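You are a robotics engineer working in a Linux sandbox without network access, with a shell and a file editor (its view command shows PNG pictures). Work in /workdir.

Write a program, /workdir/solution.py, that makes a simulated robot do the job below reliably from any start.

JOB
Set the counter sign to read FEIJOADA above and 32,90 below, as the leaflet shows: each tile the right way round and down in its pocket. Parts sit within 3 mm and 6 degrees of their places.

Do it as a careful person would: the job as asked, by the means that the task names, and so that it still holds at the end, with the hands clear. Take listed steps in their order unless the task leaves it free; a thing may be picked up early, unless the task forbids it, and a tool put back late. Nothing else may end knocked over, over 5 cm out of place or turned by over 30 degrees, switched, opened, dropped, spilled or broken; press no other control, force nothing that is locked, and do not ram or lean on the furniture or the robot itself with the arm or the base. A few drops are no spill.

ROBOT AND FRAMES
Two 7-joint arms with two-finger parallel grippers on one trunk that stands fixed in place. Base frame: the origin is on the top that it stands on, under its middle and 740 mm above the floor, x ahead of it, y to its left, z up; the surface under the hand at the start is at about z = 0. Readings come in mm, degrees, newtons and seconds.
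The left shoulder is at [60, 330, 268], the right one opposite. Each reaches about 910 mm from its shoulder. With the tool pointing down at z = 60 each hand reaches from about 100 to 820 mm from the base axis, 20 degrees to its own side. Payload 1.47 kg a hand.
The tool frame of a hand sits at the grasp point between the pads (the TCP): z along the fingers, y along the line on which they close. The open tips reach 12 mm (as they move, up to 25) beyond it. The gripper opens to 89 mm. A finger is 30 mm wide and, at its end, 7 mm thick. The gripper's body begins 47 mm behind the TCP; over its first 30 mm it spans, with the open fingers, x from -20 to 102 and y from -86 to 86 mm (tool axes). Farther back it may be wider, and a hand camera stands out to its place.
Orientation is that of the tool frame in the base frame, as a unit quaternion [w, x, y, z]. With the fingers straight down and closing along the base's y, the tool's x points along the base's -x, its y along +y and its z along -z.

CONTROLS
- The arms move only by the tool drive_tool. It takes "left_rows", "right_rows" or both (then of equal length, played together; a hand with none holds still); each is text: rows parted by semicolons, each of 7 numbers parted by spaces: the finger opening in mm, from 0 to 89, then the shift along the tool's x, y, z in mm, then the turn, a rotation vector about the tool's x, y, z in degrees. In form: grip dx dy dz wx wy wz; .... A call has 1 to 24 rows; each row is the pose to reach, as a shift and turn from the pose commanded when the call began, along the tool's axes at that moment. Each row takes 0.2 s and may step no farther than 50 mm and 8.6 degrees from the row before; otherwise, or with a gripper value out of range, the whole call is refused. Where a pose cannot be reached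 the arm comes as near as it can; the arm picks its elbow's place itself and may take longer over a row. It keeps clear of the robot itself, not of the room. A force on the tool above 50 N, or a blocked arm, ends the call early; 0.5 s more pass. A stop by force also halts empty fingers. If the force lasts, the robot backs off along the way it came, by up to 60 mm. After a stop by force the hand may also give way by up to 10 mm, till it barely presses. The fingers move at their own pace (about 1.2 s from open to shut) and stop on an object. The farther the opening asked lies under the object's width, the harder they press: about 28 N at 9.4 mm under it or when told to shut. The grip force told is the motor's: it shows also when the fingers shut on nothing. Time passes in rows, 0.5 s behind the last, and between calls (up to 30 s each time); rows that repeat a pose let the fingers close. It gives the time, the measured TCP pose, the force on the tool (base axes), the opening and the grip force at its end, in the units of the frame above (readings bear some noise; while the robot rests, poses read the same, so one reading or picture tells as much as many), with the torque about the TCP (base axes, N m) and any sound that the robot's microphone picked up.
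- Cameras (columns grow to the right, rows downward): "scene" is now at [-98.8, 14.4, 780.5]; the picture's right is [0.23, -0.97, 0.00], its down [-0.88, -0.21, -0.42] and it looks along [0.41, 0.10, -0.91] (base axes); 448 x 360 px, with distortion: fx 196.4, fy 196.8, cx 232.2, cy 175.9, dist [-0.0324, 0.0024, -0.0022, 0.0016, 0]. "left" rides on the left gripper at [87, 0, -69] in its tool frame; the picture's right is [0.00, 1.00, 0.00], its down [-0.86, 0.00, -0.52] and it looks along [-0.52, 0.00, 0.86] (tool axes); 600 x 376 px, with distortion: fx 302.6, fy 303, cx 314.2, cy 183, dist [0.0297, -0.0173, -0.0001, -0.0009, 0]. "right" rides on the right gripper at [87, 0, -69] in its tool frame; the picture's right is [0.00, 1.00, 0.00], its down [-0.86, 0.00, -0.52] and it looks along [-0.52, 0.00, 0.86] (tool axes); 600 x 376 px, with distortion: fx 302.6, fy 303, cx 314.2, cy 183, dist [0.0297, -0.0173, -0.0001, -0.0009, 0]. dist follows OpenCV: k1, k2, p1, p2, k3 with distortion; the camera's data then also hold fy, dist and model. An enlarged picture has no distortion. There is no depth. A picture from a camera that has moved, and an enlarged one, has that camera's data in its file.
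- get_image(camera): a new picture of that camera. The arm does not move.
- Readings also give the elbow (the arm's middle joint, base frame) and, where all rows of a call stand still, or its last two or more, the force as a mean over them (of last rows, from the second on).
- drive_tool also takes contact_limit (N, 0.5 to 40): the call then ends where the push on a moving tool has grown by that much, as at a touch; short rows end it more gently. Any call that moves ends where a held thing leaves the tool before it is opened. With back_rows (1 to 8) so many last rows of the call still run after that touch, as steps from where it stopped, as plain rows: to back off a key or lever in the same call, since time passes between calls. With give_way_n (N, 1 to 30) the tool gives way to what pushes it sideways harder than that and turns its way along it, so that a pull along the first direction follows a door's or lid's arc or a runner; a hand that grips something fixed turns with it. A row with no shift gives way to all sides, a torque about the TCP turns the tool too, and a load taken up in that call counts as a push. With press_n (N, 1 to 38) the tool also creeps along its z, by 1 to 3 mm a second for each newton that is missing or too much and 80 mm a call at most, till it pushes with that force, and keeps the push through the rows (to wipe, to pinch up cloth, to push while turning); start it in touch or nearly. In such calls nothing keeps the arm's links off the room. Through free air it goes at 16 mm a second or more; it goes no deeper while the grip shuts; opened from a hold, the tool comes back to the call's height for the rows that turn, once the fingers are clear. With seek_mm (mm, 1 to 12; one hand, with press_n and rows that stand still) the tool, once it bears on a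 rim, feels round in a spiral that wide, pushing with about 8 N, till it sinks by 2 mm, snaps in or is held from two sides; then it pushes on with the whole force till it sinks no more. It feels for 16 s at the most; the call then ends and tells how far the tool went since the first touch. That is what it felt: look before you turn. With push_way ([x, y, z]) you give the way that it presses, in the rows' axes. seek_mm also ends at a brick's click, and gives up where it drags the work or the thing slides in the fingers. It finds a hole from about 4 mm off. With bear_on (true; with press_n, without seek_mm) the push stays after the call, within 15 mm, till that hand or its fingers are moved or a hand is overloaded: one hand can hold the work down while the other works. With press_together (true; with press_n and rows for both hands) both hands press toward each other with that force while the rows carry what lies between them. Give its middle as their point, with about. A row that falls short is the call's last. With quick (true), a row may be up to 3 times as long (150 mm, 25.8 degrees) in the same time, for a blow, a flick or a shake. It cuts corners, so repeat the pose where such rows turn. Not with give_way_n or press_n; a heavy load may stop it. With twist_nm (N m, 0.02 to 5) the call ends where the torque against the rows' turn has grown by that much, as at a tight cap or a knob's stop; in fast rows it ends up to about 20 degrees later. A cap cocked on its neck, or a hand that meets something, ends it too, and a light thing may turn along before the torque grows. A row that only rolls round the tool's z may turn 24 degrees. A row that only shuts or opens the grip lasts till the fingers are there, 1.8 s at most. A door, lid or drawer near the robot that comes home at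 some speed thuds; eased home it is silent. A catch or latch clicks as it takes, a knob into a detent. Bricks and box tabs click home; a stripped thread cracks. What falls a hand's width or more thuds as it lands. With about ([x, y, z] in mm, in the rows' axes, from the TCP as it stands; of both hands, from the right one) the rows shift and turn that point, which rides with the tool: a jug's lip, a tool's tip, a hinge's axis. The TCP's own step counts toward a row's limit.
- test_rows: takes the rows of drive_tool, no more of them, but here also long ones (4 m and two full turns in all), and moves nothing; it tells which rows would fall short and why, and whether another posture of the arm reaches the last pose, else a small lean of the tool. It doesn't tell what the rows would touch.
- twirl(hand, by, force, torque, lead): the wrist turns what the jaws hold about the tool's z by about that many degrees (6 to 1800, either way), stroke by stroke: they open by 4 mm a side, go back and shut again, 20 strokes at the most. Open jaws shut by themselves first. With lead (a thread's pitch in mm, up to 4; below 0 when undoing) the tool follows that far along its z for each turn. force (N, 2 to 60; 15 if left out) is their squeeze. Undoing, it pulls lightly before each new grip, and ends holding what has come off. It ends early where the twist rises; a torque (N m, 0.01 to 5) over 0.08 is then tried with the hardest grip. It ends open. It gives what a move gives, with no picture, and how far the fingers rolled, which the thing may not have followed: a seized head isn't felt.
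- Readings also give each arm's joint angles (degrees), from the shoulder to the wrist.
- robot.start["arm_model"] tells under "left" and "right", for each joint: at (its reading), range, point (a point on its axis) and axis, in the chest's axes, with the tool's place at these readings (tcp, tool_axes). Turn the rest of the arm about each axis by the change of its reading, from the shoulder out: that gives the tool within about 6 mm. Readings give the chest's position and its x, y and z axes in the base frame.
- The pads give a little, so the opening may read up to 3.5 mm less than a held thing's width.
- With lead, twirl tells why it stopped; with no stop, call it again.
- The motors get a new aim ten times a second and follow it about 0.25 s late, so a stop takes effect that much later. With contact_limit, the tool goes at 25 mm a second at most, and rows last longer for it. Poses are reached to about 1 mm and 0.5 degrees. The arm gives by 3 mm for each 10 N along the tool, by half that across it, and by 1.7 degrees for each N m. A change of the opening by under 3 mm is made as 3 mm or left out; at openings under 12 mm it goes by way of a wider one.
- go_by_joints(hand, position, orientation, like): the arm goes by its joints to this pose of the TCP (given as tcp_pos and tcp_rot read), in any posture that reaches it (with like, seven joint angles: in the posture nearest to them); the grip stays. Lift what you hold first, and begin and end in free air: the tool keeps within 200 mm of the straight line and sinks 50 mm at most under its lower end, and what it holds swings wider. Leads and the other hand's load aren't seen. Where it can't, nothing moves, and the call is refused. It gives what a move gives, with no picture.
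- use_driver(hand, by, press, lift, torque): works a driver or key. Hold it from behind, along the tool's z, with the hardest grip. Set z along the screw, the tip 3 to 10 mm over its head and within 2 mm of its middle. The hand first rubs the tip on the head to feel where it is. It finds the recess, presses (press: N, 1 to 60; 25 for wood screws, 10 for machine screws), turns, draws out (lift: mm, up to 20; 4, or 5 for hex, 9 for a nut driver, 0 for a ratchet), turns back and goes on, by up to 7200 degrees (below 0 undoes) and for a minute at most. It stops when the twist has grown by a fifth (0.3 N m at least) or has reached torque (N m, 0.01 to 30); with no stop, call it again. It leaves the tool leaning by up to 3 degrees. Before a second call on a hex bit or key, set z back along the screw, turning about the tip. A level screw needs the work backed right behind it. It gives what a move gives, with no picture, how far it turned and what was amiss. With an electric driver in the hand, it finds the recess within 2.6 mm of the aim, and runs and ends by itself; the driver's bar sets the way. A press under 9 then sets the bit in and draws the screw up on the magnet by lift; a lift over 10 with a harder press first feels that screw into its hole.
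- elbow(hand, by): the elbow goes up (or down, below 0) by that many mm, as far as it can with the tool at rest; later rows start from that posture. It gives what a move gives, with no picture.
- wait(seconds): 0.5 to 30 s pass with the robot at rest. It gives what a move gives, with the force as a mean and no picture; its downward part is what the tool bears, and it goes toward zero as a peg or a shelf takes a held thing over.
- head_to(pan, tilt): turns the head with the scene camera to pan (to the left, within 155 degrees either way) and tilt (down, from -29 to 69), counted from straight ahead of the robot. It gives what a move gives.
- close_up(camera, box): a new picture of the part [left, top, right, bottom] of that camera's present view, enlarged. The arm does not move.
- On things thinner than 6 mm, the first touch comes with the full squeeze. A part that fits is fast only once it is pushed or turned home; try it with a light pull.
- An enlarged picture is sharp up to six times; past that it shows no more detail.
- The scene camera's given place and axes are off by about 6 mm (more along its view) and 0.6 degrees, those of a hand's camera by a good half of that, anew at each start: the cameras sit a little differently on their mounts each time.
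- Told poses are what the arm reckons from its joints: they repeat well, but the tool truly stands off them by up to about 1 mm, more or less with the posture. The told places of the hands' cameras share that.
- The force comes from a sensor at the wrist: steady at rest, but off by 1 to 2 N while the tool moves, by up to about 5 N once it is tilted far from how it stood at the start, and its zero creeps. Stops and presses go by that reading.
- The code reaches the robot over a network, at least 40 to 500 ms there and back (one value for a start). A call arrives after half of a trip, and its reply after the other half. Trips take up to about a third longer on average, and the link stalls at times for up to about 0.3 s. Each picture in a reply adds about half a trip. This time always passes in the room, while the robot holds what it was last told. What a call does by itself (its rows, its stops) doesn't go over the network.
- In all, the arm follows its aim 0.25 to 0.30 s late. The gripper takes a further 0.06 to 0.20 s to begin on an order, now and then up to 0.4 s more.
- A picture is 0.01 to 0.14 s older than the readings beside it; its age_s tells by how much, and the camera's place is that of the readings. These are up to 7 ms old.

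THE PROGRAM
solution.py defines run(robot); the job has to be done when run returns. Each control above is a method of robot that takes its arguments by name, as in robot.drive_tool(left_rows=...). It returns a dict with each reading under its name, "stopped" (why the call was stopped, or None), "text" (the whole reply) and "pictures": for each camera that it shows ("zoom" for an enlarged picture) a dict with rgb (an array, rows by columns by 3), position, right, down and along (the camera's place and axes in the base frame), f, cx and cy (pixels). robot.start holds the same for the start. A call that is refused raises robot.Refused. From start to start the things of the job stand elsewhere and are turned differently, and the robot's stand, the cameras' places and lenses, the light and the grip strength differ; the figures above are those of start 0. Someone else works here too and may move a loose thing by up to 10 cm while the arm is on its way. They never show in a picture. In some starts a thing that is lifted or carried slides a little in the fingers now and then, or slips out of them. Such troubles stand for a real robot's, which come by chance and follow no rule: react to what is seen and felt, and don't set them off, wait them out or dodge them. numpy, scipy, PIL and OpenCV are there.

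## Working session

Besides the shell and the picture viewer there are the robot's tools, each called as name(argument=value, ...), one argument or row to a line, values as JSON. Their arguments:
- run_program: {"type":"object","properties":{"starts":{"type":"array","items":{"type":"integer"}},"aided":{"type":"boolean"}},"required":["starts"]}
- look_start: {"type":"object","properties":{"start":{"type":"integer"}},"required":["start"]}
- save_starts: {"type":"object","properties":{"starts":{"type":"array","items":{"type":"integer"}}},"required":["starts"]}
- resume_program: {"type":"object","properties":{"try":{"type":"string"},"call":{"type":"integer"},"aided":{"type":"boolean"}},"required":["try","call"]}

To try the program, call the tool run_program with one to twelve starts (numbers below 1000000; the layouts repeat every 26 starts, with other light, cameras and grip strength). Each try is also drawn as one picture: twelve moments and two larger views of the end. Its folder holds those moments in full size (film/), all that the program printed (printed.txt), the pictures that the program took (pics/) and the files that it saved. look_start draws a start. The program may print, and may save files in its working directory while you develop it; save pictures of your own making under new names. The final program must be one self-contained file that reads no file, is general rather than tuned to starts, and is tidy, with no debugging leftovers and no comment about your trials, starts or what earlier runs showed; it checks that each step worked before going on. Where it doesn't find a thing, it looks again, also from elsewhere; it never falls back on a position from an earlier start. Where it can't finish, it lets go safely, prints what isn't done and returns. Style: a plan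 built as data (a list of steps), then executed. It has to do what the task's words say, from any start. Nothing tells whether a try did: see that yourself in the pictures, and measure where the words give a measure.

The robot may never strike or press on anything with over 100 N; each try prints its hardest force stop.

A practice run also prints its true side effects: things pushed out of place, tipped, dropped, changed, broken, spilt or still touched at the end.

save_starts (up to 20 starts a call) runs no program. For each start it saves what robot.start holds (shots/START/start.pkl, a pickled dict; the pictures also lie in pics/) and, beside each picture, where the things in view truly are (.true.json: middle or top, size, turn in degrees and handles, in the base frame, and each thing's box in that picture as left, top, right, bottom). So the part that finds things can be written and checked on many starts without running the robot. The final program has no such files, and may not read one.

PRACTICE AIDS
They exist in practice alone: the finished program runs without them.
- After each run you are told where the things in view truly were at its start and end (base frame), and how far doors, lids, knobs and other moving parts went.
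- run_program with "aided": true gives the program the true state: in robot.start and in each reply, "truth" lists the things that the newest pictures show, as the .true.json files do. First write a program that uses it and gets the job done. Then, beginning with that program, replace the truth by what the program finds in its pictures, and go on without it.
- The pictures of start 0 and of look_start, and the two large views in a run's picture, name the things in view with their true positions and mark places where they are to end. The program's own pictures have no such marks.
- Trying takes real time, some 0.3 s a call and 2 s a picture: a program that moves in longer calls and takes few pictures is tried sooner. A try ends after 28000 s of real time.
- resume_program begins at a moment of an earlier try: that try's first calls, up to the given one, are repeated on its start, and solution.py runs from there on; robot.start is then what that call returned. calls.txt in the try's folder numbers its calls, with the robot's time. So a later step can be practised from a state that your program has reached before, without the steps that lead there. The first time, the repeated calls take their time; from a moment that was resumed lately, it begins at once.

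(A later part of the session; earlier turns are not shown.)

run_program(
  starts=[0,1,2,5],
)

```text
start 0: the program ran to its end; ended at 1294 s after 644 calls; force stops 12, the hardest at 60 N; side effects: pressed on yard walls with the arm or base; picture: runs/015_start0/film.png
truly, at the start (base frame, mm): letter f tile middle [427.0, -250.0, 9.0], turned 137.0 degrees; letter e tile middle [144.0, -142.0, 9.0], turned 133.0 degrees; letter i tile middle [406.0, 511.0, 9.0], turned -89.0 degrees; letter j tile middle [268.0, 357.0, 9.0], turned -74.0 degrees; letter o tile middle [204.0, -203.0, 9.0], turned -5.0 degrees; letter d tile middle [384.0, -382.0, 9.0], turned -142.0 degrees; letter a tile middle [168.0, -317.0, 9.0], turned -77.0 degrees; figure three tile middle [189.0, 331.0, 9.0], turned 149.0 degrees; figure two tile middle [316.0, -125.0, 9.0], turned -145.0 degrees; figure nine tile middle [101.0, -251.0, 9.0], turned -82.0 degrees; figure zero tile middle [285.0, 633.0, 9.0], turned 93.0 degrees; sign leaflet middle [516.0, 33.0, 133.0], turned -93.0 degrees; counter sign middle [256.0, 100.0, 36.0], turned -90.0 degrees; letter r tile middle [370.0, 350.0, 9.0], turned -93.0 degrees; figure five tile middle [285.0, 430.0, 9.0], turned -83.0 degrees
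truly, at the end (base frame, mm): letter f tile middle [276.0, 240.0, 57.0], turned -90.0 degrees; letter e tile middle [276.0, 200.0, 56.0], turned -90.0 degrees; letter i tile middle [276.0, 160.0, 57.0], turned 90.0 degrees; letter j tile middle [276.0, 120.0, 56.0], turned -90.0 degrees; letter o tile middle [276.0, 80.0, 56.0], turned -90.0 degrees; letter a tile middle [276.0, -40.0, 57.0], turned -90.0 degrees; letter d tile middle [276.0, 0.0, 56.0], turned -90.0 degrees; letter a tile middle [277.0, 40.0, 57.0], turned -90.0 degrees; figure three tile middle [207.0, 139.0, 38.0], turned -90.0 degrees; figure two tile middle [207.0, 100.0, 38.0], turned -90.0 degrees; figure nine tile middle [207.0, 44.0, 38.0], turned -90.0 degrees; figure zero tile middle [207.0, 4.0, 38.0], turned 90.0 degrees
he force on the tool passed its limit at 55 N (the readings are from after the stop); the commanded pose is now the measured one [-20.9  33.6   0.7  62.3  30.7  96.6 -91.5] [ -12.   44.    4.   51.   36.  100. -110.]
   move: stopped (left hand): the force on the tool passed its limit at 51 N (the readings are from after the stop); the commanded pose is now the measured one [-21.   32.    0.8  65.9  32.   93.6 -95.6] [ -12.   44.    4.   51.   36.  100. -110.]
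   move: stopped (left hand): the force on the tool passed its limit at 52 N (the readings are from after the stop); the commanded pose is now the measured one [-21.1  31.    1.1  67.8  32.4  91.8 -99. ] [ -12.   44.    4.   51.   36.  100. -110.]
   move: stopped (left hand): the force on the tool passed its limit at 50 N (the readings are from after the stop); the commanded pose is now the measured one [-22.7  33.1   2.6  55.6  32.7  99.7 -96. ] [ -12.   44.    4.   51.   36.  100. -110.]
   move: stopped (left hand): the force on the tool passed its limit at 50 N (the readings are from after the stop); the commanded pose is now the measured one [-22.9  31.3   3.3  59.5  33.3  96.6 -99.6] [ -12.   44.    4.   51.   36.  100. -110.]
the left arm found no clear way
   search 0 [660.         192.39634922  18.        ] 229
   move: go_by_joints was refused: it found no way there; nothing moved [ 60.4 -10.1   4.  105.1   0.7  85.  144.3] [ 96.  13.  -0.  92.  -1.  76. 145.]
   move: go_by_joints was refused: it found no way there; nothing moved [ 60.4 -10.1   4.  105.1   0.7  85.  143.8] [ 96.  13.  -0.  92.  -1.  76. 145.]
   move: go_by_joints was refused: it found no way there; nothing moved [ 60.5 -10.1   4.  105.1   0.7  85.  143.3] [ 96.  13.  -0.  92.  -1.  76. 145.]
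   move: go_by_joints was refused: it found no way there; nothing moved [ 60.5 -10.1   4.  105.1   0.7  85.  142.8] [ 96.  13.  -0.  92.  -1.  76. 145.]
   move: go_by_joints was refused: it found no way there; nothing moved [ 60.5 -10.1   4.  105.1   0.7  85.  142.3] [ 96.  13.  -0.  92.  -1.  76. 145.]
   move: go_by_joints was refused: it found no way there; nothing moved [ 60.5 -10.1   4.  105.1   0.7  85.  141.8] [ 96.  13.  -0.  92.  -1.  76. 145.]
the left arm found no clear way
   search 0 [ -60.         -287.60365078   18.        ] 227
   saw []
   search 0 [360.         672.39634922  18.        ] 201
   saw []
no tile 0 is to be seen
not done: set_tile [11]
not done: inspect []
END [0, 1, 2, 3, 4, 5, 6, 7, 8, 9, 10] 1294.2

start 1: the program ran to its end; ended at 1346 s after 889 calls; force stops 0; side effects: none; picture: runs/015_start1/film.png
truly, at the start (base frame, mm): letter f tile middle [457.0, -174.0, 9.0], turned 110.0 degrees; letter e tile middle [255.0, -38.0, 9.0], turned -76.0 degrees; letter i tile middle [462.0, 603.0, 9.0], turned -57.0 degrees; letter j tile middle [281.0, 496.0, 9.0], turned 92.0 degrees; letter o tile middle [369.0, -8.0, 9.0], turned -37.0 degrees; letter a tile middle [199.0, 592.0, 9.0], turned 82.0 degrees; letter d tile middle [338.0, -165.0, 9.0], turned -69.0 degrees; letter a tile middle [294.0, -246.0, 9.0], turned 171.0 degrees; figure two tile middle [297.0, -94.0, 9.0], turned -92.0 degrees; figure nine tile middle [113.0, 49.0, 9.0], turned -29.0 degrees; figure zero tile middle [298.0, 783.0, 9.0], turned 15.0 degrees; counter sign middle [306.0, 250.0, 36.0], turned -90.0 degrees; sign leaflet middle [566.0, 132.0, 133.0], turned -90.0 degrees; letter r tile middle [420.0, 500.0, 9.0],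 turned -93.0 degrees; figure five tile middle [335.0, 580.0, 9.0], turned -83.0 degrees
truly, at the end (base frame, mm): letter f tile middle [326.0, 389.0, 56.0], turned -91.0 degrees; letter e tile middle [325.0, 349.0, 56.0], turned -91.0 degrees; letter i tile middle [324.0, 309.0, 56.0], turned -91.0 degrees; letter j tile middle [324.0, 269.0, 56.0], turned -91.0 degrees; letter o tile middle [324.0, 229.0, 57.0], turned 89.0 degrees; letter a tile middle [322.0, 189.0, 56.0], turned -91.0 degrees; letter d tile middle [321.0, 149.0, 56.0], turned -91.0 degrees; letter a tile middle [321.0, 109.0, 56.0], turned -91.0 degrees; figure three tile middle [254.0, 291.0, 38.0], turned -91.0 degrees; figure two tile middle [254.0, 251.0, 38.0], turned -91.0 degrees; figure nine tile middle [253.0, 195.0, 38.0], turned -91.0 degrees; figure zero tile middle [242.0, 155.0, 39.0], turned -91.0 degrees
n [ 1.1   3.57 -0.13 -0.    0.    0.26] 20
   seated F [-0.7 -0.7 -0.2 -0.1 -1.9 -0.1] 0.99
   seated E [-0.5 -0.9 -0.5 -0.5 -1.7  0.5] 0.99
   seated I [ 0.4 -0.3 -0.3  0.4 -1.   0.7] 0.92
   seated J [ 0.5  0.3 -0.4  0.5  3.6 -0.2] 0.99
   seated A [ 0.1  0.8 -0.2 -1.  -0.1  0.3] 0.91
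   seated D [ 0.5  1.1 -0.4 -1.1  2.8  0.3] 0.99
   seated A [ 0.5  1.4 -0.3  0.3  1.7  0.7] 0.98
   seated 3 [ 0.3 -0.6 -0.2  3.3 -0.  -0.4] 1.0
   seated 2 [-0.1 -0.5 -0.3  4.9 -0.8  0.4] 1.0
   seated 9 [ 0.1  0.2 -0.2  3.   2.2  1.6] 0.98
   seated 0 [ 0.4  0.9 -0.2  2.7  2.6  1.5] 1.0
   locate [301.90233673 250.16974113 -89.84447296] 0.8157087204551781
   sign [ 0.  0.  0. -0. -0. -0.] 12
   seated 2 [-0.  0.  0. -0. -0. -0.] 0.05
   locate [301.90233673 248.16974113 -89.84447296] 0.8035152742526392
   sign [-1.94 -0.   -0.01 -0.   -0.   -0.01] 12
   seated 2 [ 0.  0. -0.  0.  0.  0.] 0.06
not done: inspect []
  take O left [396.  53.  18.] cost 0.0 42.0 [ 40.   4.   0. 134.   0.  42.  -5.]
   saw []
   in None [-0.3  0.4  0.3 -0.  -0.1 -0.3]
  insert [ 27. -54.   0. 175.  -9.  46. 123.]
   held O [ 0.04 -0.09 -0.23  0.02  0.06  0.01] [0.93 0.93] [-0.63 -0.08 -0.89  0.03  0.69  0.01] 1.0
   sign [-2.31  1.36 -0.23  0.   -0.   -0.64] 18
   above [ 0.27 -0.7  11.02]
   down True [-0.44  0.38  5.44] [1.1, 0.6, 1.5]
   down True [0.75 0.98 5.29] [0.6, 0.5, 0.6]
   down True [-0.55  1.65  5.52] [1.0, 0.1, 1.3]
   down True [-0.05  1.63  5.42] [1.4, 0.8, 0.4]
   down True [-0.13 -0.49  5.26] [1.0, 0.1, 1.3]
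   down True [1.14 2.34 5.75] [0.5, 0.2, 0.6]
   down True [-2.13 -1.23  5.66] [1.2, 0.4, 1.0]
   down True [1.06 0.42 5.13] [1.2, 0.3, 0.1]
   down True [-1.15  1.13  5.55] [1.2, 0.3, 0.8]
O: the tile did not go down into its pocket
  insert [ 26. -55.   0. 175.  -9.  46. 122.]
   held O [-0.09 -0.07  0.1   0.01  0.05  0.01] [0.93 0.93] [-0.53 -0.06 -0.33  0.01  0.47  0.  ] 1.0
   sign [ 3.49  0.28  0.19  0.   -0.   -0.39] 20
   above [ 0.07 -0.63 10.97]
   down False [ 0.34  0.13 -0.11] [1.3, 0.2, 0.1]
   seated O [ 0.5 -0.  -1.8 -0.4 -0.3 -0.6] 0.99
   search 2 [270.         250.11287922  80.        ] 933
   saw []
   search 2 [390.         250.11287922  80.        ] 765
   saw [('2', 249.0, 250.0, 40.0)]
the 2 is out of reach
not done: set_tile [9]
   locate [300.46388318 250.16184387 -90.85312405] 0.880156202570015
   sign [ 0. -0. -0. -0. -0.  0.] 0
   seated O [ 0.2  3.2 -0.6  2.2  1.2  2. ] 0.99
not done: inspect []
END [0, 1, 2, 3, 4, 5, 6, 7, 8, 10, 11] 1345.6

start 2: the program ran to its end; ended at 876 s after 507 calls; force stops 0; side effects: none; picture: runs/015_start2/film.png
truly, at the start (base frame, mm): letter f tile middle [453.0, -297.0, 9.0], turned 148.0 degrees; letter e tile middle [120.0, -137.0, 9.0], turned 172.0 degrees; letter i tile middle [494.0, 454.0, 9.0], turned -139.0 degrees; letter j tile middle [310.0, 351.0, 9.0], turned -83.0 degrees; letter o tile middle [361.0, -138.0, 9.0], turned 84.0 degrees; letter d tile middle [256.0, -283.0, 9.0], turned 134.0 degrees; letter a tile middle [105.0, -244.0, 9.0], turned -60.0 degrees; figure three tile middle [176.0, 349.0, 9.0], turned -98.0 degrees; figure two tile middle [333.0, -208.0, 9.0], turned 9.0 degrees; figure nine tile middle [265.0, -198.0, 9.0], turned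 -78.0 degrees; figure zero tile middle [247.0, 582.0, 9.0], turned -124.0 degrees; counter sign middle [306.0, 100.0, 36.0], turned -90.0 degrees; sign leaflet middle [590.0, 26.0, 133.0], turned -81.0 degrees; letter r tile middle [420.0, 350.0, 9.0], turned -93.0 degrees
truly, at the end (base frame, mm): letter f tile middle [326.0, 240.0, 57.0], turned -90.0 degrees; letter e tile middle [326.0, 199.0, 57.0], turned -90.0 degrees; letter i tile middle [327.0, 160.0, 57.0], turned -90.0 degrees; letter j tile middle [326.0, 120.0, 56.0], turned -90.0 degrees; letter o tile middle [326.0, 79.0, 56.0], turned -90.0 degrees; letter a tile middle [327.0, -40.0, 57.0], turned -90.0 degrees; letter d tile middle [326.0, 0.0, 56.0], turned -90.0 degrees; letter a tile middle [326.0, 40.0, 56.0], turned -90.0 degrees; figure three tile middle [257.0, 140.0, 38.0], turned -90.0 degrees; figure two tile middle [257.0, 100.0, 38.0], turned -90.0 degrees; figure nine tile middle [257.0, 44.0, 38.0], turned -90.0 degrees; figure zero tile middle [258.0, 3.0, 38.0], turned -90.0 degrees
[-0.39 -0.24 -0.3   0.    0.05 -0.  ] [0.98 0.98] [-0.39 -0.24 -0.31  0.    0.06 -0.  ] 1.0
   in None [-0.2  0.5 -0.  -0.1 -0.2  0.1]
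  take 0 left [ 330. -180.   18.] cost 0.0 42.0 [  62.   28.   -0.  100.   -0.   52. -118.]
   saw []
   in None [ 0.1 -0.5  0.7  0.   0.  -0. ]
  insert [ 66. -14.   2. 151. -21.  40.  -6.]
   held 0 [-0.4  -0.18 -0.17 -0.04 -0.16  0.03] [0. 0.] [ 0.87 -0.16 -1.48 -0.05 -1.48  0.04] -1.0
0: the tile does not lie well in the fingers
  lay [ 330. -180.   18.] [  62.   28.   -0.  100.   -0.   52. -118.]
   held 0 [ 0.37 -0.21  0.01 -0.01 -0.36  0.01] [0.96 0.96] [ 0.49 -0.21 -0.12 -0.01 -0.63  0.01] -1.0
   in None [-0.1 -0.3  0.   0.2  0.1 -0.1]
  take 0 left [ 330. -180.   18.] cost 18.75 42.0 [  55.   35.    2.   87.   12.   66. -129.]
   saw []
   in None [ 0.  -0.3  0.1  0.1 -0.1  0.2]
  insert [ 66. -25.  -5. 165. -22.  21. -12.]
   held 0 [ 0.06 -0.22 -0.91  0.02 -0.09 -0.02] [0.98 0.98] [ 0.3  -0.22 -1.35  0.02 -0.72 -0.02] -0.97
   sign [ 0.58  0.21 -0.18 -0.01  0.   -0.17] 37
   above [ 0.32 -0.58 11.16]
   down False [-0.48  0.68 -0.77] [-0.4, 0.0, 0.1]
   seated 0 [-0.1  0.7 -2.2  0.5  1.   0.2] 0.99
   locate [303.50874634 100.50313487 -90.55392751] 0.8856006266450287
   sign [ 0.81  3.41  0.   -0.   -0.    0.45] 16
   seated F [-0.9 -1.2 -0.2  0.  -1.8  0.2] 0.99
   seated E [-0.  -1.  -0.5 -0.5 -1.9  0.4] 0.99
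   seated I [ 0.2 -0.3 -0.2  0.6 -0.7  0.2] 0.94
   seated J [ 0.5 -0.7 -0.3  1.9  3.4  0.4] 0.99
   seated O [ 0.6 -0.7 -0.5  2.2 -3.1  0.3] 0.99
   seated D [ 0.5 -0.2 -0.4 -0.   1.   0.2] 0.99
   seated A [ 0.1  0.7 -0.2 -0.2  0.6  0.7] 0.96
   seated 3 [-0.1 -0.7 -0.2  2.9  0.4  0.1] 1.0
   seated 2 [-0.1 -0.9 -0.3  3.9 -0.2  0.9] 1.0
   seated 9 [-0.  -0.6 -0.2  2.7  1.8  1.1] 0.97
   seated 0 [ 1.1  0.4 -0.2  3.4  1.6  2.2] 0.97
not done: inspect []
  take A left [131. -22.  18.] cost 18.75 42.0 [ 74. -15.  -2. 156.  24.  34. -82.]
   saw []
   in None [-0.2 -0.4 -0.4 -0.3  0.1  0.2]
  insert [ 48. -26.   1. 163.  -2.  22. -41.]
   held A [0.41 0.28 0.41 0.07 0.47 0.17] [0.95 0.95] [-0.62  0.12 -1.43  0.07  3.09  0.14] 0.97
   sign [ 0.11 -0.19 -0.01  0.   -0.    0.15] 20
   above [ 0.57  0.26 11.13]
   down False [-0.24 -0.33  0.42] [-0.6, 0.6, 3.0]
   seated A [-0.7 -0.3 -1.2 -0.   1.1  0.2] 0.99
   locate [303.60663555 100.41162616 -90.47759929] 0.8838539441032257
   sign [-0.  0.  0.  0.  0. -0.] 0
   seated A [ 0.5  3.5 -0.3 -0.8  1.3  0.7] 0.93
END [0, 1, 2, 3, 4, 5, 6, 7, 8, 9, 10, 11] 875.6

start 5: the program ran to its end; ended at 1708 s after 995 calls; force stops 0; side effects: none; picture: runs/015_start5/film.png
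truly, at the start (base frame, mm): letter f tile middle [328.0, -108.0, 9.0], turned -41.0 degrees; letter e tile middle [-2.0, 104.0, 9.0], turned -129.0 degrees; letter i tile middle [459.0, 652.0, 9.0], turned 105.0 degrees; letter j tile middle [156.0, 547.0, 9.0], turned 19.0 degrees; letter o tile middle [313.0, 68.0, 9.0], turned -118.0 degrees; letter a tile middle [137.0, 636.0, 9.0], turned -133.0 degrees; letter d tile middle [197.0, -68.0, 9.0], turned 97.0 degrees; letter a tile middle [129.0, -170.0, 9.0], turned -93.0 degrees; figure three tile middle [103.0, 425.0, 9.0], turned -8.0 degrees; figure two tile middle [299.0, -40.0, 9.0], turned -34.0 degrees; figure nine tile middle [80.0, -108.0, 9.0], turned 6.0 degrees; figure zero tile middle [370.0, 736.0, 9.0], turned 49.0 degrees; letter p tile middle [200.0, 710.0, 9.0], turned -100.0 degrees; figure five tile middle [285.0, 630.0, 9.0], turned -83.0 degrees; sign leaflet middle [562.0, 264.0, 133.0], turned -86.0 degrees; counter sign middle [256.0, 300.0, 36.0], turned -90.0 degrees
truly, at the end (base frame, mm): letter f tile middle [277.0, 440.0, 57.0], turned -90.0 degrees; letter e tile middle [277.0, 400.0, 57.0], turned -90.0 degrees; letter i tile middle [277.0, 360.0, 57.0], turned 90.0 degrees; letter j tile middle [277.0, 320.0, 57.0], turned -90.0 degrees; letter o tile middle [276.0, 280.0, 56.0], turned -90.0 degrees; letter a tile middle [277.0, 240.0, 57.0], turned -90.0 degrees; letter d tile middle [276.0, 199.0, 56.0], turned -90.0 degrees; letter a tile middle [276.0, 160.0, 56.0], turned -90.0 degrees; figure three tile middle [330.0, 21.0, 9.0], turned 135.0 degrees; figure two tile middle [212.0, 21.0, 9.0], turned 0.0 degrees; figure nine tile middle [207.0, 244.0, 38.0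], turned -90.0 degrees; figure zero tile middle [207.0, 204.0, 38.0], turned 90.0 degrees
 64.  36.]
   saw []
   in None [ 0.2  0.1 -0.3  0.2 -0.  -0. ]
  insert [  65.   20.   13.  120.  -47.   14. -156.]
   held 2 [-0.6  -0.2   0.2  -0.07  0.01 -0.02] [0. 0.] [-0.23 -0.18  0.3  -0.06 -0.15 -0.01] 0.88
2: the tile does not lie well in the fingers
  lay [210.  21.  18.] [ 50.  10.   1. 126.  24.  64.  36.]
   held 2 [-0.67 -0.15 -0.07 -0.03 -0.26 -0.06] [0.89 0.89] [-0.93 -0.17 -0.15 -0.06 -0.33 -0.07] 0.88
   in None [ 0.1 -0.2 -0.3  0.  -0.1  0.2]
not done: set_tile [9]
  take 0 right [410. 220.  18.] cost 0.0 42.0 [  58.   43.    0.   75.   -0.   62. -122.]
   saw []
   in None [-0.7  0.5 -0.5  0.   0.1 -0. ]
  insert [ 84.  20.  -3. 109. -18.  51.   4.]
   held 0 [-0.12  0.16 -0.68  0.03 -0.29 -0.01] [0.97 0.97] [ 0.81  0.18 -1.57  0.02 -1.27 -0.01] -1.0
   sign [-3.37 -0.22  0.06 -0.   -0.   -0.24] 14
   above [ 0.48  0.62 10.86]
   down True [-1.32 -0.18  5.59] [-0.8, -1.0, -0.3]
   down True [ 0.38 -0.52  5.47] [-0.6, -1.1, -0.3]
   down True [-1.52 -0.84  5.46] [-0.6, -0.9, -0.7]
   down True [-1.02  0.3   5.46] [-0.8, -0.5, -0.4]
   down True [-0.31 -1.44  5.51] [-0.7, -0.7, -0.7]
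   down True [-0.32  0.11  5.51] [-0.8, -0.6, -0.7]
   down True [-0.81 -1.57  5.44] [-0.7, -0.5, -0.8]
   down True [ 0.09 -1.51  5.64] [-0.8, -0.6, -0.7]
   down True [-2.03  0.64  5.58] [-0.9, -0.3, -0.8]
0: the tile did not go down into its pocket
  insert [ 85.  20.  -3. 109. -18.  51.   4.]
   held 0 [-0.06 -0.07 -0.17  0.01 -0.07 -0.  ] [0.97 0.97] [ 0.21 -0.06 -0.43  0.01 -0.35 -0.  ] -1.0
   sign [ 3.65 -0.27 -0.17  0.    0.01  0.12] 28
   above [-0.08  0.68 10.67]
   down True [ 0.21 -0.34  4.52] [-0.9, -1.4, -0.8]
   down True [ 0.21 -0.41  4.64] [-1.1, -1.6, -0.6]
   down True [ 0.41 -0.68  4.41] [-1.4, -1.3, -0.7]
   down True [ 0.51 -0.4   3.92] [-0.6, -1.1, -0.6]
   down True [ 0.51 -0.5   3.94] [-0.5, -0.9, -0.4]
   down True [ 0.61 -0.4   3.92] [-0.5, -1.3, -0.2]
   down True [-1.38 -0.6   5.52] [-1.0, 0.0, -0.4]
   down True [ 0.01 -0.    4.64] [-0.8, -1.2, -0.3]
   down True [ 0.11 -0.22  4.59] [-1.4, -1.4, -0.4]
   down True [0.31 0.14 4.39] [-0.7, -1.5, -0.5]
   down True [-0.18 -1.83  5.54] [-0.3, -0.4, -0.4]
   down False [ 0.9   0.4  -0.44] [-1.1, -0.9, -0.6]
   seated 0 [ 0.5 -0.1 -1.4 -0.2 -0.6 -0. ] 1.0
   locate [253.92319127 300.44218848 -91.21829027] 0.8751726849186936
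   sign [ 0.22  1.88 -0.06  0.    0.    0.83] 40
   seated 0 [-0.4  0.4 -0.1  2.4  1.2  1.9] 1.0
not done: inspect []
END [0, 1, 2, 3, 4, 5, 6, 7, 10, 11] 1707.7
```

```bash
cd /workdir; grep -v "saw \[\]" runs/015_start0/printed.txt | cut -c1-190 | grep -v "in None" | head -230
```

```text
calibrated right [256.82 100.28 -89.98] [-1.68 -4.65 -0.55 -0.17  0.12  0.04] [234, 240, 240]
   saw [('E', 145.0, -142.0, 18.0), ('3', 189.0, 332.0, 18.0), ('O', 204.0, -203.0, 18.0), ('J', 269.0, 358.0, 18.0), ('2', 317.0, -126.0, 18.0), ('R', 371.0, 351.0, 18.0)]
calibrated left [256.23 100.09 -89.88] [-3.74  1.12 -6.05 -0.25  0.02  0.04] [234, 240, 235]
   move: stopped (left hand): the arm was blocked (hand on something outside); the commanded pose is now the measured one [ -17.3  -10.    -2.5  104.9   -0.4   85.  -165.6] [ -30.   43.   39
   move: stopped (left hand): the arm was blocked (hand on something outside); the commanded pose is now the measured one [ -31.5   37.3   37.3   77.8  -14.9  111.3 -166.1] [ -30.   43.   39
   move: stopped (left hand): the arm was blocked (hand on something outside); the commanded pose is now the measured one [ -29.8   40.8   36.9   73.5  -15.3  113.4 -166.6] [ -30.   43.   39
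   move: stopped (left hand): the arm was blocked (hand on something outside); the commanded pose is now the measured one [ -29.7   40.8   36.9   73.4  -15.3  113.7 -166.5] [ -28.   40.   37
   move: stopped (left hand): the arm was blocked (hand on something outside); the commanded pose is now the measured one [ -29.3   40.9   36.7   72.1  -15.1  116.7 -166.6] [ -30.   43.   39
   move: stopped (left hand): the arm was blocked (hand on something outside); the commanded pose is now the measured one [ -29.3   40.9   36.7   72.3  -15.2  116.3 -166.5] [ -20.   47.   38
the left arm found no clear way
   search F [450. 367.  18.] 754
   saw [('I', 406.0, 512.0, 18.0)]
   search F [360.  97.  18.] 629
   search F [  30. -113.   18.] 618
   saw [('9', 102.0, -250.0, 18.0), ('A', 169.0, -316.0, 18.0)]
   search F [180. 457.  18.] 550
   saw [('A', 69.0, 422.0, 18.0), ('P', 201.0, 510.0, 18.0), ('0', 286.0, 634.0, 18.0), ('5', 286.0, 430.0, 18.0)]
   search F [ 420. -293.   18.] 453
   saw [('D', 385.0, -383.0, 18.0), ('F', 428.0, -250.0, 18.0)]
  take F right [ 428. -250.   18.] cost 28.0 42.0 [  11.   -6.    0.  145.    0.   40. -126.]
  insert [103.  32. -33.  94.   3.  54. 163.]
   held F [ 0.29 -0.39 -0.03  0.05  0.14  0.05] [0.91 0.91] [-0.26 -0.37 -0.59  0.06  0.61  0.06] 1.0
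   sign [-0.19  0.12  0.05  0.   -0.   -0.04] 50
   above [ 0.02 -0.04 11.01]
   down True [ 0.03  0.5  -0.11] [0.1, 0.6, 0.0]
   seated F [-0.4  0.5 -1.1  0.2 -0.5 -0.1] 0.99
  take E right [ 146. -141.   18.] cost 18.75 42.0 [ 79. -36.   1. 169. -13.  57. 135.]
  insert [ 76.  10.  -5. 125. -18.  27.  -6.]
   held E [-0.2   0.19  0.01 -0.01 -0.13  0.02] [0.96 0.96] [-0.19  0.19 -0.02 -0.01 -0.22  0.02] -0.97
   sign [-0.11  0.22  0.07 -0.    0.01 -0.03] 76
   above [ 0.11 -0.26 11.28]
   down True [-0.09  0.32  4.19] [-0.2, 0.5, -0.9]
   down False [-0.19  0.13 -0.41] [0.3, 0.0, -0.4]
   seated E [ 0.  -0.1 -1.2  0.6  0.5 -0.1] 0.98
  take I left [406. 512.  18.] cost 0.0 42.0 [-28.  -4.  -0. 143.  -0.  40.  64.]
  insert [ 49. -51.   1. 173. -14.  49. -32.]
   held I [ 0.08 -0.38  0.17  0.04  0.55  0.04] [0.93 0.91] [-2.22 -0.42 -2.22  0.03  5.43  0.04] 1.0
   sign [ 0.35 -1.2   0.02  0.01  0.    0.07] 92
   above [-0.2  -0.85 10.8 ]
   down True [0.11 0.67 0.24] [0.2, 0.0, 0.2]
   seated I [-0.7  0.9 -1.9  0.2 -2.8  0.1] 1.0
  take J right [269. 357.  18.] cost 0.0 42.0 [ 73.  68.   0.  31.  -0.  81. -32.]
  insert [ 74.   6.  -2. 125. -20.  46.  -5.]
   held J [-0.22  0.37  0.1   0.01  0.09 -0.01] [0.87 0.87] [ 0.47  0.38 -0.55  0.02 -0.49  0.03] -1.0
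   sign [-0.63  0.99 -0.25  0.02 -0.02 -0.11] 111
   above [-0.13  0.07 11.16]
   down True [0.27 0.56 4.5 ] [-0.1, -0.1, 0.1]
   down True [0.47 0.33 4.05] [-0.1, -0.2, -0.6]
   down False [ 0.07 -0.17  0.25] [0.7, 0.0, 0.0]
   seated J [ 0.2 -0.4 -0.6 -0.7  0.6 -0.7] 0.99
  take O left [ 205. -202.   18.] cost 0.0 42.0 [ 75.  23.  -0. 107.   0.  50.  67.]
  insert [ 57. -31.   2. 161. -17.  43. -19.]
   held O [-0.08 -0.47 -0.69  0.02  0.13  0.01] [0.95 0.95] [-1.09 -0.49 -1.75  0.01  1.15  0.01] 1.0
   sign [ 0.59 -0.82 -0.06  0.02 -0.02  0.1 ] 117
   above [ 0.2   0.13 10.63]
   down False [-0.2  -0.38 -0.52] [0.3, 0.0, -0.3]
   seated O [-1.2 -0.3 -2.5 -0.3  0.1  0.5] 0.99
  take A left [ 69. 422.  18.] cost 78.75 42.0 [ -80.  -23.  -46.  163.   -1.   76. -157.]
A: the arm can't go in this way: left hand would fall short: row 3, 4, 5 (row 3: the arm would meet the robot's body; short by 18.0 mm and 0.0 degrees; no clear posture reaches the last pose
  take A left [ 69. 422.  18.] cost 97.06666666666666 32.0 [-26. -52. -43. 170. -31.  86.  14.]
A: the arm can't go in this way: left hand would fall short: row 2, 3, 4, 5 (row 2: the arm would meet the robot's body; short by 12.0 mm and 0.0 degrees; no clear posture reaches the last p
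  take A left [ 69. 422.  18.] cost 106.75 42.0 [ -72.  -25.  -55.  162.   -4.   76. -154.]
A: the arm can't go in this way: left hand would fall short: row 3, 4, 5 (row 3: the arm would meet the robot's body; short by 8.0 mm and 0.0 degrees; another posture of the arm reaches the 
  take A left [ 69. 422.  18.] cost 125.06666666666666 32.0 [-49. -40. -16. 171. -15.  77.  -2.]
A: the arm can't go in this way: left hand would fall short: row 3, 4, 5 (row 3: the arm would meet the robot's body; short by 12.0 mm and 0.0 degrees; another posture of the arm reaches the
  take A left [ 69. 422.  18.] cost 149.06666666666666 32.0 [-64. -37.   1. 170.  -6.  74. -11.]
  take A left [ 169. -317.   18.] cost 48.75 32.0 [72. 44.  3. 74. 14. 63. 81.]
  lay [ 330. -260.   18.] [ 61.  31.   3. 100.   9.  36. 147.]
   held A [ 0.25 -0.07  0.35  0.02  0.02  0.04] [0.93 0.93] [ 0.3  -1.64 -0.66 -0.1  -0.14  0.04] 0.0
  take A left [ 67. 421.  18.] cost 130.75 42.0 [ -71.  -23.  -56.  161.   -4.   76. -155.]
A: the fingers did not get hold of the A
  take A left [ 330. -260.   18.] cost 0.0 42.0 [65. 42. -0. 77.  0. 61. 65.]
  insert [ 61. -22.   2. 155. -19.  42. -14.]
   held A [ 0.22 -0.25  0.3   0.03  0.33  0.04] [0.93 0.93] [-0.21 -0.3  -0.16  0.03  0.8   0.03] 1.0
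   sign [-0.1  -0.11 -0.19  0.01  0.01 -0.02] 111
   above [-0.64 -0.47 10.97]
   down True [0.17 0.55 0.14] [-0.6, 0.1, 0.6]
   seated A [-0.5  0.8 -1.5 -0.5  0.9  0.2] 0.99
  take D right [ 385. -384.   18.] cost 0.0 42.0 [ -9. -15.   0. 155.   0.  40. -47.]
  insert [ 64. -15.   1. 148. -20.  42. -10.]
   held D [ 0.18  0.28  0.28  0.01 -0.07 -0.01] [0.89 0.89] [ 0.78  0.31 -0.25  0.01 -0.51 -0.01] -1.0
   sign [-0.41  0.98  0.19  0.    0.   -0.09] 72
   above [ 0.02  0.33 10.87]
   down True [0.13 0.07 4.1 ] [-0.2, -0.4, 0.1]
   down False [ 0.13 -0.77  0.19] [0.7, 0.1, 0.5]
   seated D [ 0.1 -0.8 -1.3  0.3  0.3 -0. ] 0.99
  take A left [ 68. 422.  18.] cost 149.06666666666666 32.0 [-64. -37.   1. 170.  -6.  74. -11.]
  take A left [ 68. 422.  18.] cost 130.75 42.0 [ -71.  -23.  -56.  161.   -4.   76. -155.]
A: the fingers did not get hold of the A
  take A left [ 68. 422.  18.] cost 149.06666666666666 32.0 [-64. -37.   1. 170.  -6.  74. -11.]
A: the arm can't go in this way: left hand would fall short: row 4, 5 (row 4: the arm would meet the robot's body; short by 16.0 mm and 0.0 degrees; another posture of the arm reaches the la
  take A left [ 68. 422.  18.] cost 130.75 42.0 [ -70.  -23.  -57.  161.   -4.   76. -155.]
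A: the arm can't go in this way: left hand would fall short: row 3, 4, 5 (row 3: the arm would meet the robot's body; short by 5.0 mm and 0.0 degrees; another posture of the arm reaches the 
  take A left [ 68. 422.  18.] cost 149.06666666666666 42.0 [-152.  -49.   37.  171.   31.   84.   -5.]
A: the arm can't go in this way: left hand would fall short: row 3, 4, 5 (row 3: the arm would meet the robot's body; short by 10.0 mm and 0.0 degrees; another posture of the arm reaches the
  take A left [ 68. 422.  18.] cost 172.0 32.0 [ -4.  16. -53. 145.   1.  84. 166.]
  lay [410. 461.  18.] [ -51.   35.    2.  106.   34.   92. -155.]
   move: go_by_joints was refused: it found no way there; nothing moved [ -2.9  16.2 -54.2 145.5   1.1  84.2 165.4] [ -52.   21.    2.  102.   35.  106. -146.]
   move: go_by_joints was refused: it found no way there; nothing moved [ -2.9  16.2 -54.2 145.5   1.1  84.2 165.4] [ -45.   14.    5.  125.   41.   89. -149.]
   move: go_by_joints was refused: it found no way there; nothing moved [ -2.9  16.2 -54.2 145.5   1.1  84.2 165.4] [ -53.   16.    1.   91.   38.  121. -136.]
   move: go_by_joints was refused: it found no way there; nothing moved [ -0.6  16.8 -59.7 114.3  -0.8 115.8 162.1] [ -51.   35.    2.  106.   34.   92. -155.]
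   move: go_by_joints was refused: it found no way there; nothing moved [ -0.6  16.8 -59.7 114.3  -0.8 115.8 162.1] [ -51.   28.    2.  105.   34.   98. -151.]
   move: go_by_joints was refused: it found no way there; nothing moved [ -0.6  16.8 -59.7 114.3  -0.8 115.8 162.1] [ -54.   35.    0.   94.   32.  103. -151.]
A: the left arm found no clear way
  lay [410. 461.  18.] [ -60.   11.   -0.  145.   63.   69. -155.]
   move: go_by_joints was refused: it found no way there; nothing moved [ -0.6  16.8 -59.7 114.3  -0.8 115.8 162.1] [ -60.   11.   -0.  145.   63.   69. -155.]
   move: go_by_joints was refused: it found no way there; nothing moved [ -0.6  16.8 -59.7 114.3  -0.8 115.8 162.1] [ -53.    9.    6.  134.   68.   67. -139.]
   move: go_by_joints was refused: it found no way there; nothing moved [ -0.6  16.8 -59.7 114.3  -0.8 115.8 162.1] [ -60.    0.   -1.  146.   60.   74. -146.]
   move: go_by_joints was refused: it found no way there; nothing moved [ -0.6  16.8 -59.7 114.3  -0.8 115.8 162.1] [ -65.    3.   -5.  141.   53.   79. -148.]
   move: go_by_joints was refused: it found no way there; nothing moved [  1.5  11.6 -61.4 108.2  -3.8 125.  164. ] [ -60.   11.   -0.  145.   63.   69. -155.]
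   move: go_by_joints was refused: it found no way there; nothing moved [  1.5  11.6 -61.4 108.2  -3.8 125.  164. ] [ -53.    9.    6.  134.   68.   67. -139.]
A: the left arm found no clear way
  lay [410. 461.  18.] [ 19.  13.  -0. 141. -60.  71. 154.]
   held A [-0.13 -0.09  0.15  0.01 -0.09  0.05] [0.96 0.95] [ -0.19  -0.65  -3.87 -29.96   0.58   0.07] -0.0
  take A left [410. 461.  18.] cost 0.0 42.0 [-20.  -7.  -0. 147.  -0.  40. 160.]
  insert [ 68.  -7.   0. 141. -21.  43.  -7.]
   held A [ 0.12 -0.38  0.72  0.04  0.33  0.08] [0.89 0.89] [-0.   -0.4   0.59  0.05  0.57  0.08] 1.0
   sign [ 0.24 -1.14 -0.33  0.01  0.01  0.1 ] 57
   above [-0.41  0.21 11.12]
   down False [0.29 0.13 0.79] [-1.2, 1.2, 3.0]
   seated A [-0.1  0.5 -0.9 -0.7  0.8  0.7] 0.99
  take 3 left [189. 331.  18.] cost 45.0 32.0 [ -29.  -34.   -2.  169.   13.   72. -159.]
  lay [410. 460.  18.] [ -4.  -6.   1. 150. -45.  45. 122.]
   move: go_by_joints was refused: it found no way there; nothing moved [ -28.4  -33.7   -2.8  169.1   12.9   71.9 -158.3] [ -4.  -6.   1. 150. -45.  45. 122.]
   move: go_by_joints was refused: it found no way there; nothing moved [ -28.4  -33.7   -2.8  169.1   12.9   71.9 -158.3] [ -3. -15.   1. 147. -38.  53. 113.]
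   held 3 [ 0.39 -0.45 -1.24  0.01  0.02 -0.03] [0.95 0.95] [ 0.41 -0.58 -1.67 -0.02 -0.   -0.03] 0.0
  take 3 left [410. 460.  18.] cost 0.0 42.0 [-20.  -7.  -0. 147.  -0.  40. -20.]
  insert [ 86. -57. -19. 175. -35.  61.   2.]
   held 3 [-0.4  -0.18 -0.07 -0.01  0.14  0.02] [0.97 0.97] [-0.72 -0.19 -0.4  -0.01  0.66  0.02] 1.0
   sign [ 0.38  0.28 -0.26  0.   -0.01 -0.01] 46
   above [ 0.11 -0.49 10.72]
   down False [-0.69  0.44 -0.09] [-2.1, 0.8, -0.8]
   seated 3 [-0.9  0.5 -2.  -0.1 -0.2 -0.3] 1.0
  take 2 right [ 315. -124.   18.] cost 18.75 42.0 [ 39. -29.  -0. 171.  -2.  23.   5.]
  take 2 right [ 316. -125.   18.] cost 46.75 42.0 [ 39. -31.  -0. 172.  -2.  24.   5.]
  insert [ 75.  -9.  -0. 150. -27.  23.   7.]
   held 2 [ 0.23  0.26 -0.51  0.01  0.36 -0.04] [0.96 0.96] [ 0.29  0.27 -0.59  0.01  0.9  -0.05] -0.97
   sign [-0.51  0.46  0.24 -0.   -0.01 -0.05] 32
   above [ 0.52  0.17 10.74]
   down True [-0.18  0.3   3.87] [-0.7, -0.3, 0.4]
   down True [-0.08 -0.02  3.85] [-1.0, -0.3, 0.4]
   down True [-0.18  0.01  3.95] [-0.9, 0.0, 0.6]
   down True [-0.68 -0.62  4.32] [-0.7, 0.5, 0.9]
   down True [ 0.32 -0.48  3.67] [-0.8, -0.7, 0.4]
   down True [ 0.22 -0.46  3.76] [-1.2, 0.6, -0.4]
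   down True [-2.18 -0.15  4.51] [-0.7, 0.8, -0.1]
   down True [-1.28 -0.42  4.27] [-1.4, 0.2, 1.1]
   down True [-1.98  0.47  4.13] [-1.0, 0.8, 0.4]
   down True [0.22 0.68 3.36] [-1.4, 0.4, 0.3]
   down True [0.22 0.46 3.31] [-2.1, -0.1, 0.7]
   down True [0.32 0.43 3.21] [-1.5, -0.3, 0.6]
   down True [-1.28 -1.13  4.36] [-1.0, 0.5, 1.1]
   down True [-0.48 -1.27  4.19] [-1.0, 0.5, 1.2]
   down True [-1.88 -1.56  4.27] [-1.0, 0.3, 0.8]
   down True [1.02 0.47 2.58] [-1.3, 0.6, -0.5]
   down False [ 1.12  0.05 -0.52] [-2.6, -1.9, 0.2]
   seated 2 [ 0.6 -0.5 -3.7 -1.3  2.1 -0.5] 1.0
  take 9 left [ 101. -251.   18.] cost 76.75 42.0 [  54.   21.   33.  120.  -25.   29. -159.]
9: the arm can't go in this way: left hand would fall short: row 1, 2, 3, 4, 5 (row 1: the arm would meet the other arm; short by 10.0 mm and 0.0 degrees; no clear posture reaches the last p
  take 9 left [ 101. -251.   18.] cost 100.75 42.0 [  54.   20.   33.  121.  -24.   29. -159.]
  insert [ 57. -48.  19. 178.  10.  30. 152.]
   held 9 [ 5.01e+00  5.70e-01 -7.83e+00  2.00e-02  2.37e+01  0.00e+00] [0.24 0.35] [ 5.01e+00  5.70e-01 -7.83e+00  2.00e-02  2.37e+01  0.00e+00] -0.97
9: the tile does not lie well in the fingers
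  lay [ 290. -180.   18.] [ 76.  21.  -4. 113. -19.  44. -94.]
   held 9 [  8.61  -0.   -11.17   0.    18.     0.  ] [0.   0.39] [  8.61  -0.   -11.17   0.    18.     0.  ] -0.97
   in stopped in row 2 (left hand): the force on the tool changed by as much as was asked; the commanded pose now lies on the row's line, as far along as the tool got [-1.2 -1.7 -6.3  0.4 -0
9: something lies where the tile was to go
  lay [ 290. -180.   18.] [ 75.  31.  -2.  94. -14.  63. -55.]
   held 9 [ 1.980e+00  5.600e-01 -3.210e+00  1.400e-01  1.224e+01 -1.000e-02] [0.34 0.86] [ 1.980e+00  5.600e-01 -3.210e+00  1.400e-01  1.224e+01 -1.000e-02] -0.97
  take 9 left [ 290. -180.   18.] cost 0.0 42.0 [ 66.  25.  -0. 105.   0.  50. 111.]
  insert [ 72. -26.   3. 160. -19.  43.  -2.]
   held 9 [-0.59 -0.15 -0.31  0.03  0.22  0.01] [0.96 0.96] [-0.95 -0.17 -0.68  0.03  0.72  0.01] 1.0
   sign [ 0.29 -0.3  -0.22  0.   -0.    0.02] 40
   above [-0.21 -0.48 11.22]
   down True [-0.01  0.48  4.75] [-1.3, 1.5, 0.8]
   down True [0.09 0.48 4.75] [-1.1, 1.4, 0.6]
   down True [-0.11  0.26  4.71] [-1.0, 1.9, 1.1]
   down True [1.89 0.64 5.74] [-1.0, 1.0, 1.1]
   down False [-1.01  0.39 -0.19] [-1.6, 0.7, 0.3]
   seated 9 [-1.3  0.4 -1.9 -0.9  0.3  1.3] 0.98
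  take 0 left [284. 633.  18.] cost 0.0 42.0 [ -54.   -6.   -0.  146.   -0.   40. -142.]
  insert [ 74. -17.   2. 153. -21.  43.   2.]
   held 0 [ 0.81  0.32 -0.45 -0.03 -0.05  0.02] [0.97 0.97] [ 1.11  0.33 -0.77 -0.03 -0.37  0.03] -1.0
   sign [-0.24 -0.38 -0.07  0.   -0.    0.1 ] 20
   above [-0.03 -0.62 11.42]
   down True [-0.23  0.69  4.34] [-1.1, 1.1, 0.7]
   down True [-0.33  0.54  4.17] [-0.9, 1.2, 0.4]
   down True [-0.23  0.57  4.27] [-0.9, 1.1, 0.3]
   down True [0.77 1.04 5.28] [-0.7, 1.2, 0.9]
   down True [-0.23  0.1   3.67] [-0.7, 1.1, 0.0]
   down False [-0.53  0.23  0.32] [-0.9, 1.5, 0.2]
   seated 0 [-0.8  0.3 -2.4  0.4  0.4 -0.2] 1.0
   locate [252.64285741 101.39634922 -90.33368432] 0.8880584951995312
   sign [ 0.  0. -0. -0.  0.  0.] 0
   seated F [ 0.7  1.9 -0.2  1.1 -1.9  0.3] 0.99
   seated E [ 0.   2.1 -0.3 -2.1 -2.7  0.9] 0.99
   seated I [ 1.1  2.6 -0.3  1.4 -0.9  0.2] 0.98
   seated J [ 0.4  2.7 -0.4  2.7  3.   0.6] 0.99
   seated O [ 1.1  2.9 -0.6  2.5 -4.1 -1. ] 0.98
   seated A [ 1.1  4.  -0.3 -0.   1.9  0.3] 0.9
   seated D [ 0.2  3.5 -0.4  1.8  3.6  1.1] 0.99
   seated A [ 0.6  4.2 -0.3  0.5  2.   1.1] 0.97
   seated 3 [ 1.8  3.2 -0.2  3.5  0.5 -0.5] 1.0
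   seated 2 [ 0.6  2.7 -0.3  4.4 -0.8  0.4] 1.0
   seated 9 [ 1.   4.2 -0.2  3.9  1.8  1.9] 0.97
   seated 0 [ 1.6  4.4 -0.2  4.1  2.1  2.6] 1.0
   locate [252.64285741 100.39634922 -90.33368432] 0.8173013972391399
   sign [ 0.  0. -0. -0.  0.  0.] 0
   seated 0 [ 0.4  5.  -0.1  1.4  1.7  1.6] 0.6
   locate [251.64285741 102.39634922 -89.83368432] 0.8022057729719209
   sign [-0.  0. -0. -0.  0.  0.] 0
   seated 0 [ 2.7  4.5 -0.3  3.5  2.5  1.3] 1.0
not done: inspect []
   search 0 [240.         102.39634922  80.        ] 982
   search 0 [330.          72.39634922  80.        ] 838
   search 0 [ 300.         -107.60365078   18.        ] 798
   search 0 [150.         252.39634922  18.        ] 745
   search 0 [450.         342.39634922  18.        ] 666
   search 0 [ 240.         -227.60365078   18.        ] 590
   search 0 [210.         282.39634922  80.        ] 534
the left arm found no clear way
   search 0 [-30.         -77.60365078  18.        ] 514
   search 0 [-60.         -17.60365078  18.        ] 496
   search 0 [  0.         372.39634922  18.        ] 494
   search 0 [ 30.         -47.60365078  18.        ] 489
   move: go_by_joints was refused: it found no way there; nothing moved [ 6.540e+01 -3.480e+01 -4.000e-01  1.348e+02 -1.000e-01  8.020e+01
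 -1.616e+02] [ 96.  12.  -0.  94.  -1.  75. 145.]
   move: go_by_joints was refused: it found no way there; nothing moved [  65.6  -33.4   -0.4  124.    -0.2   89.4 -161.6] [ 96.  12.  -0.  94.  -1.  75. 145.]
   move: go_by_joints was refused: it found no way there; nothing moved [ 6.560e+01 -2.990e+01 -4.000e-01  1.114e+02 -1.000e-01  9.860e+01
 -1.615e+02] [ 96.  12.  -0.  94.  -1.  75. 145.]
```

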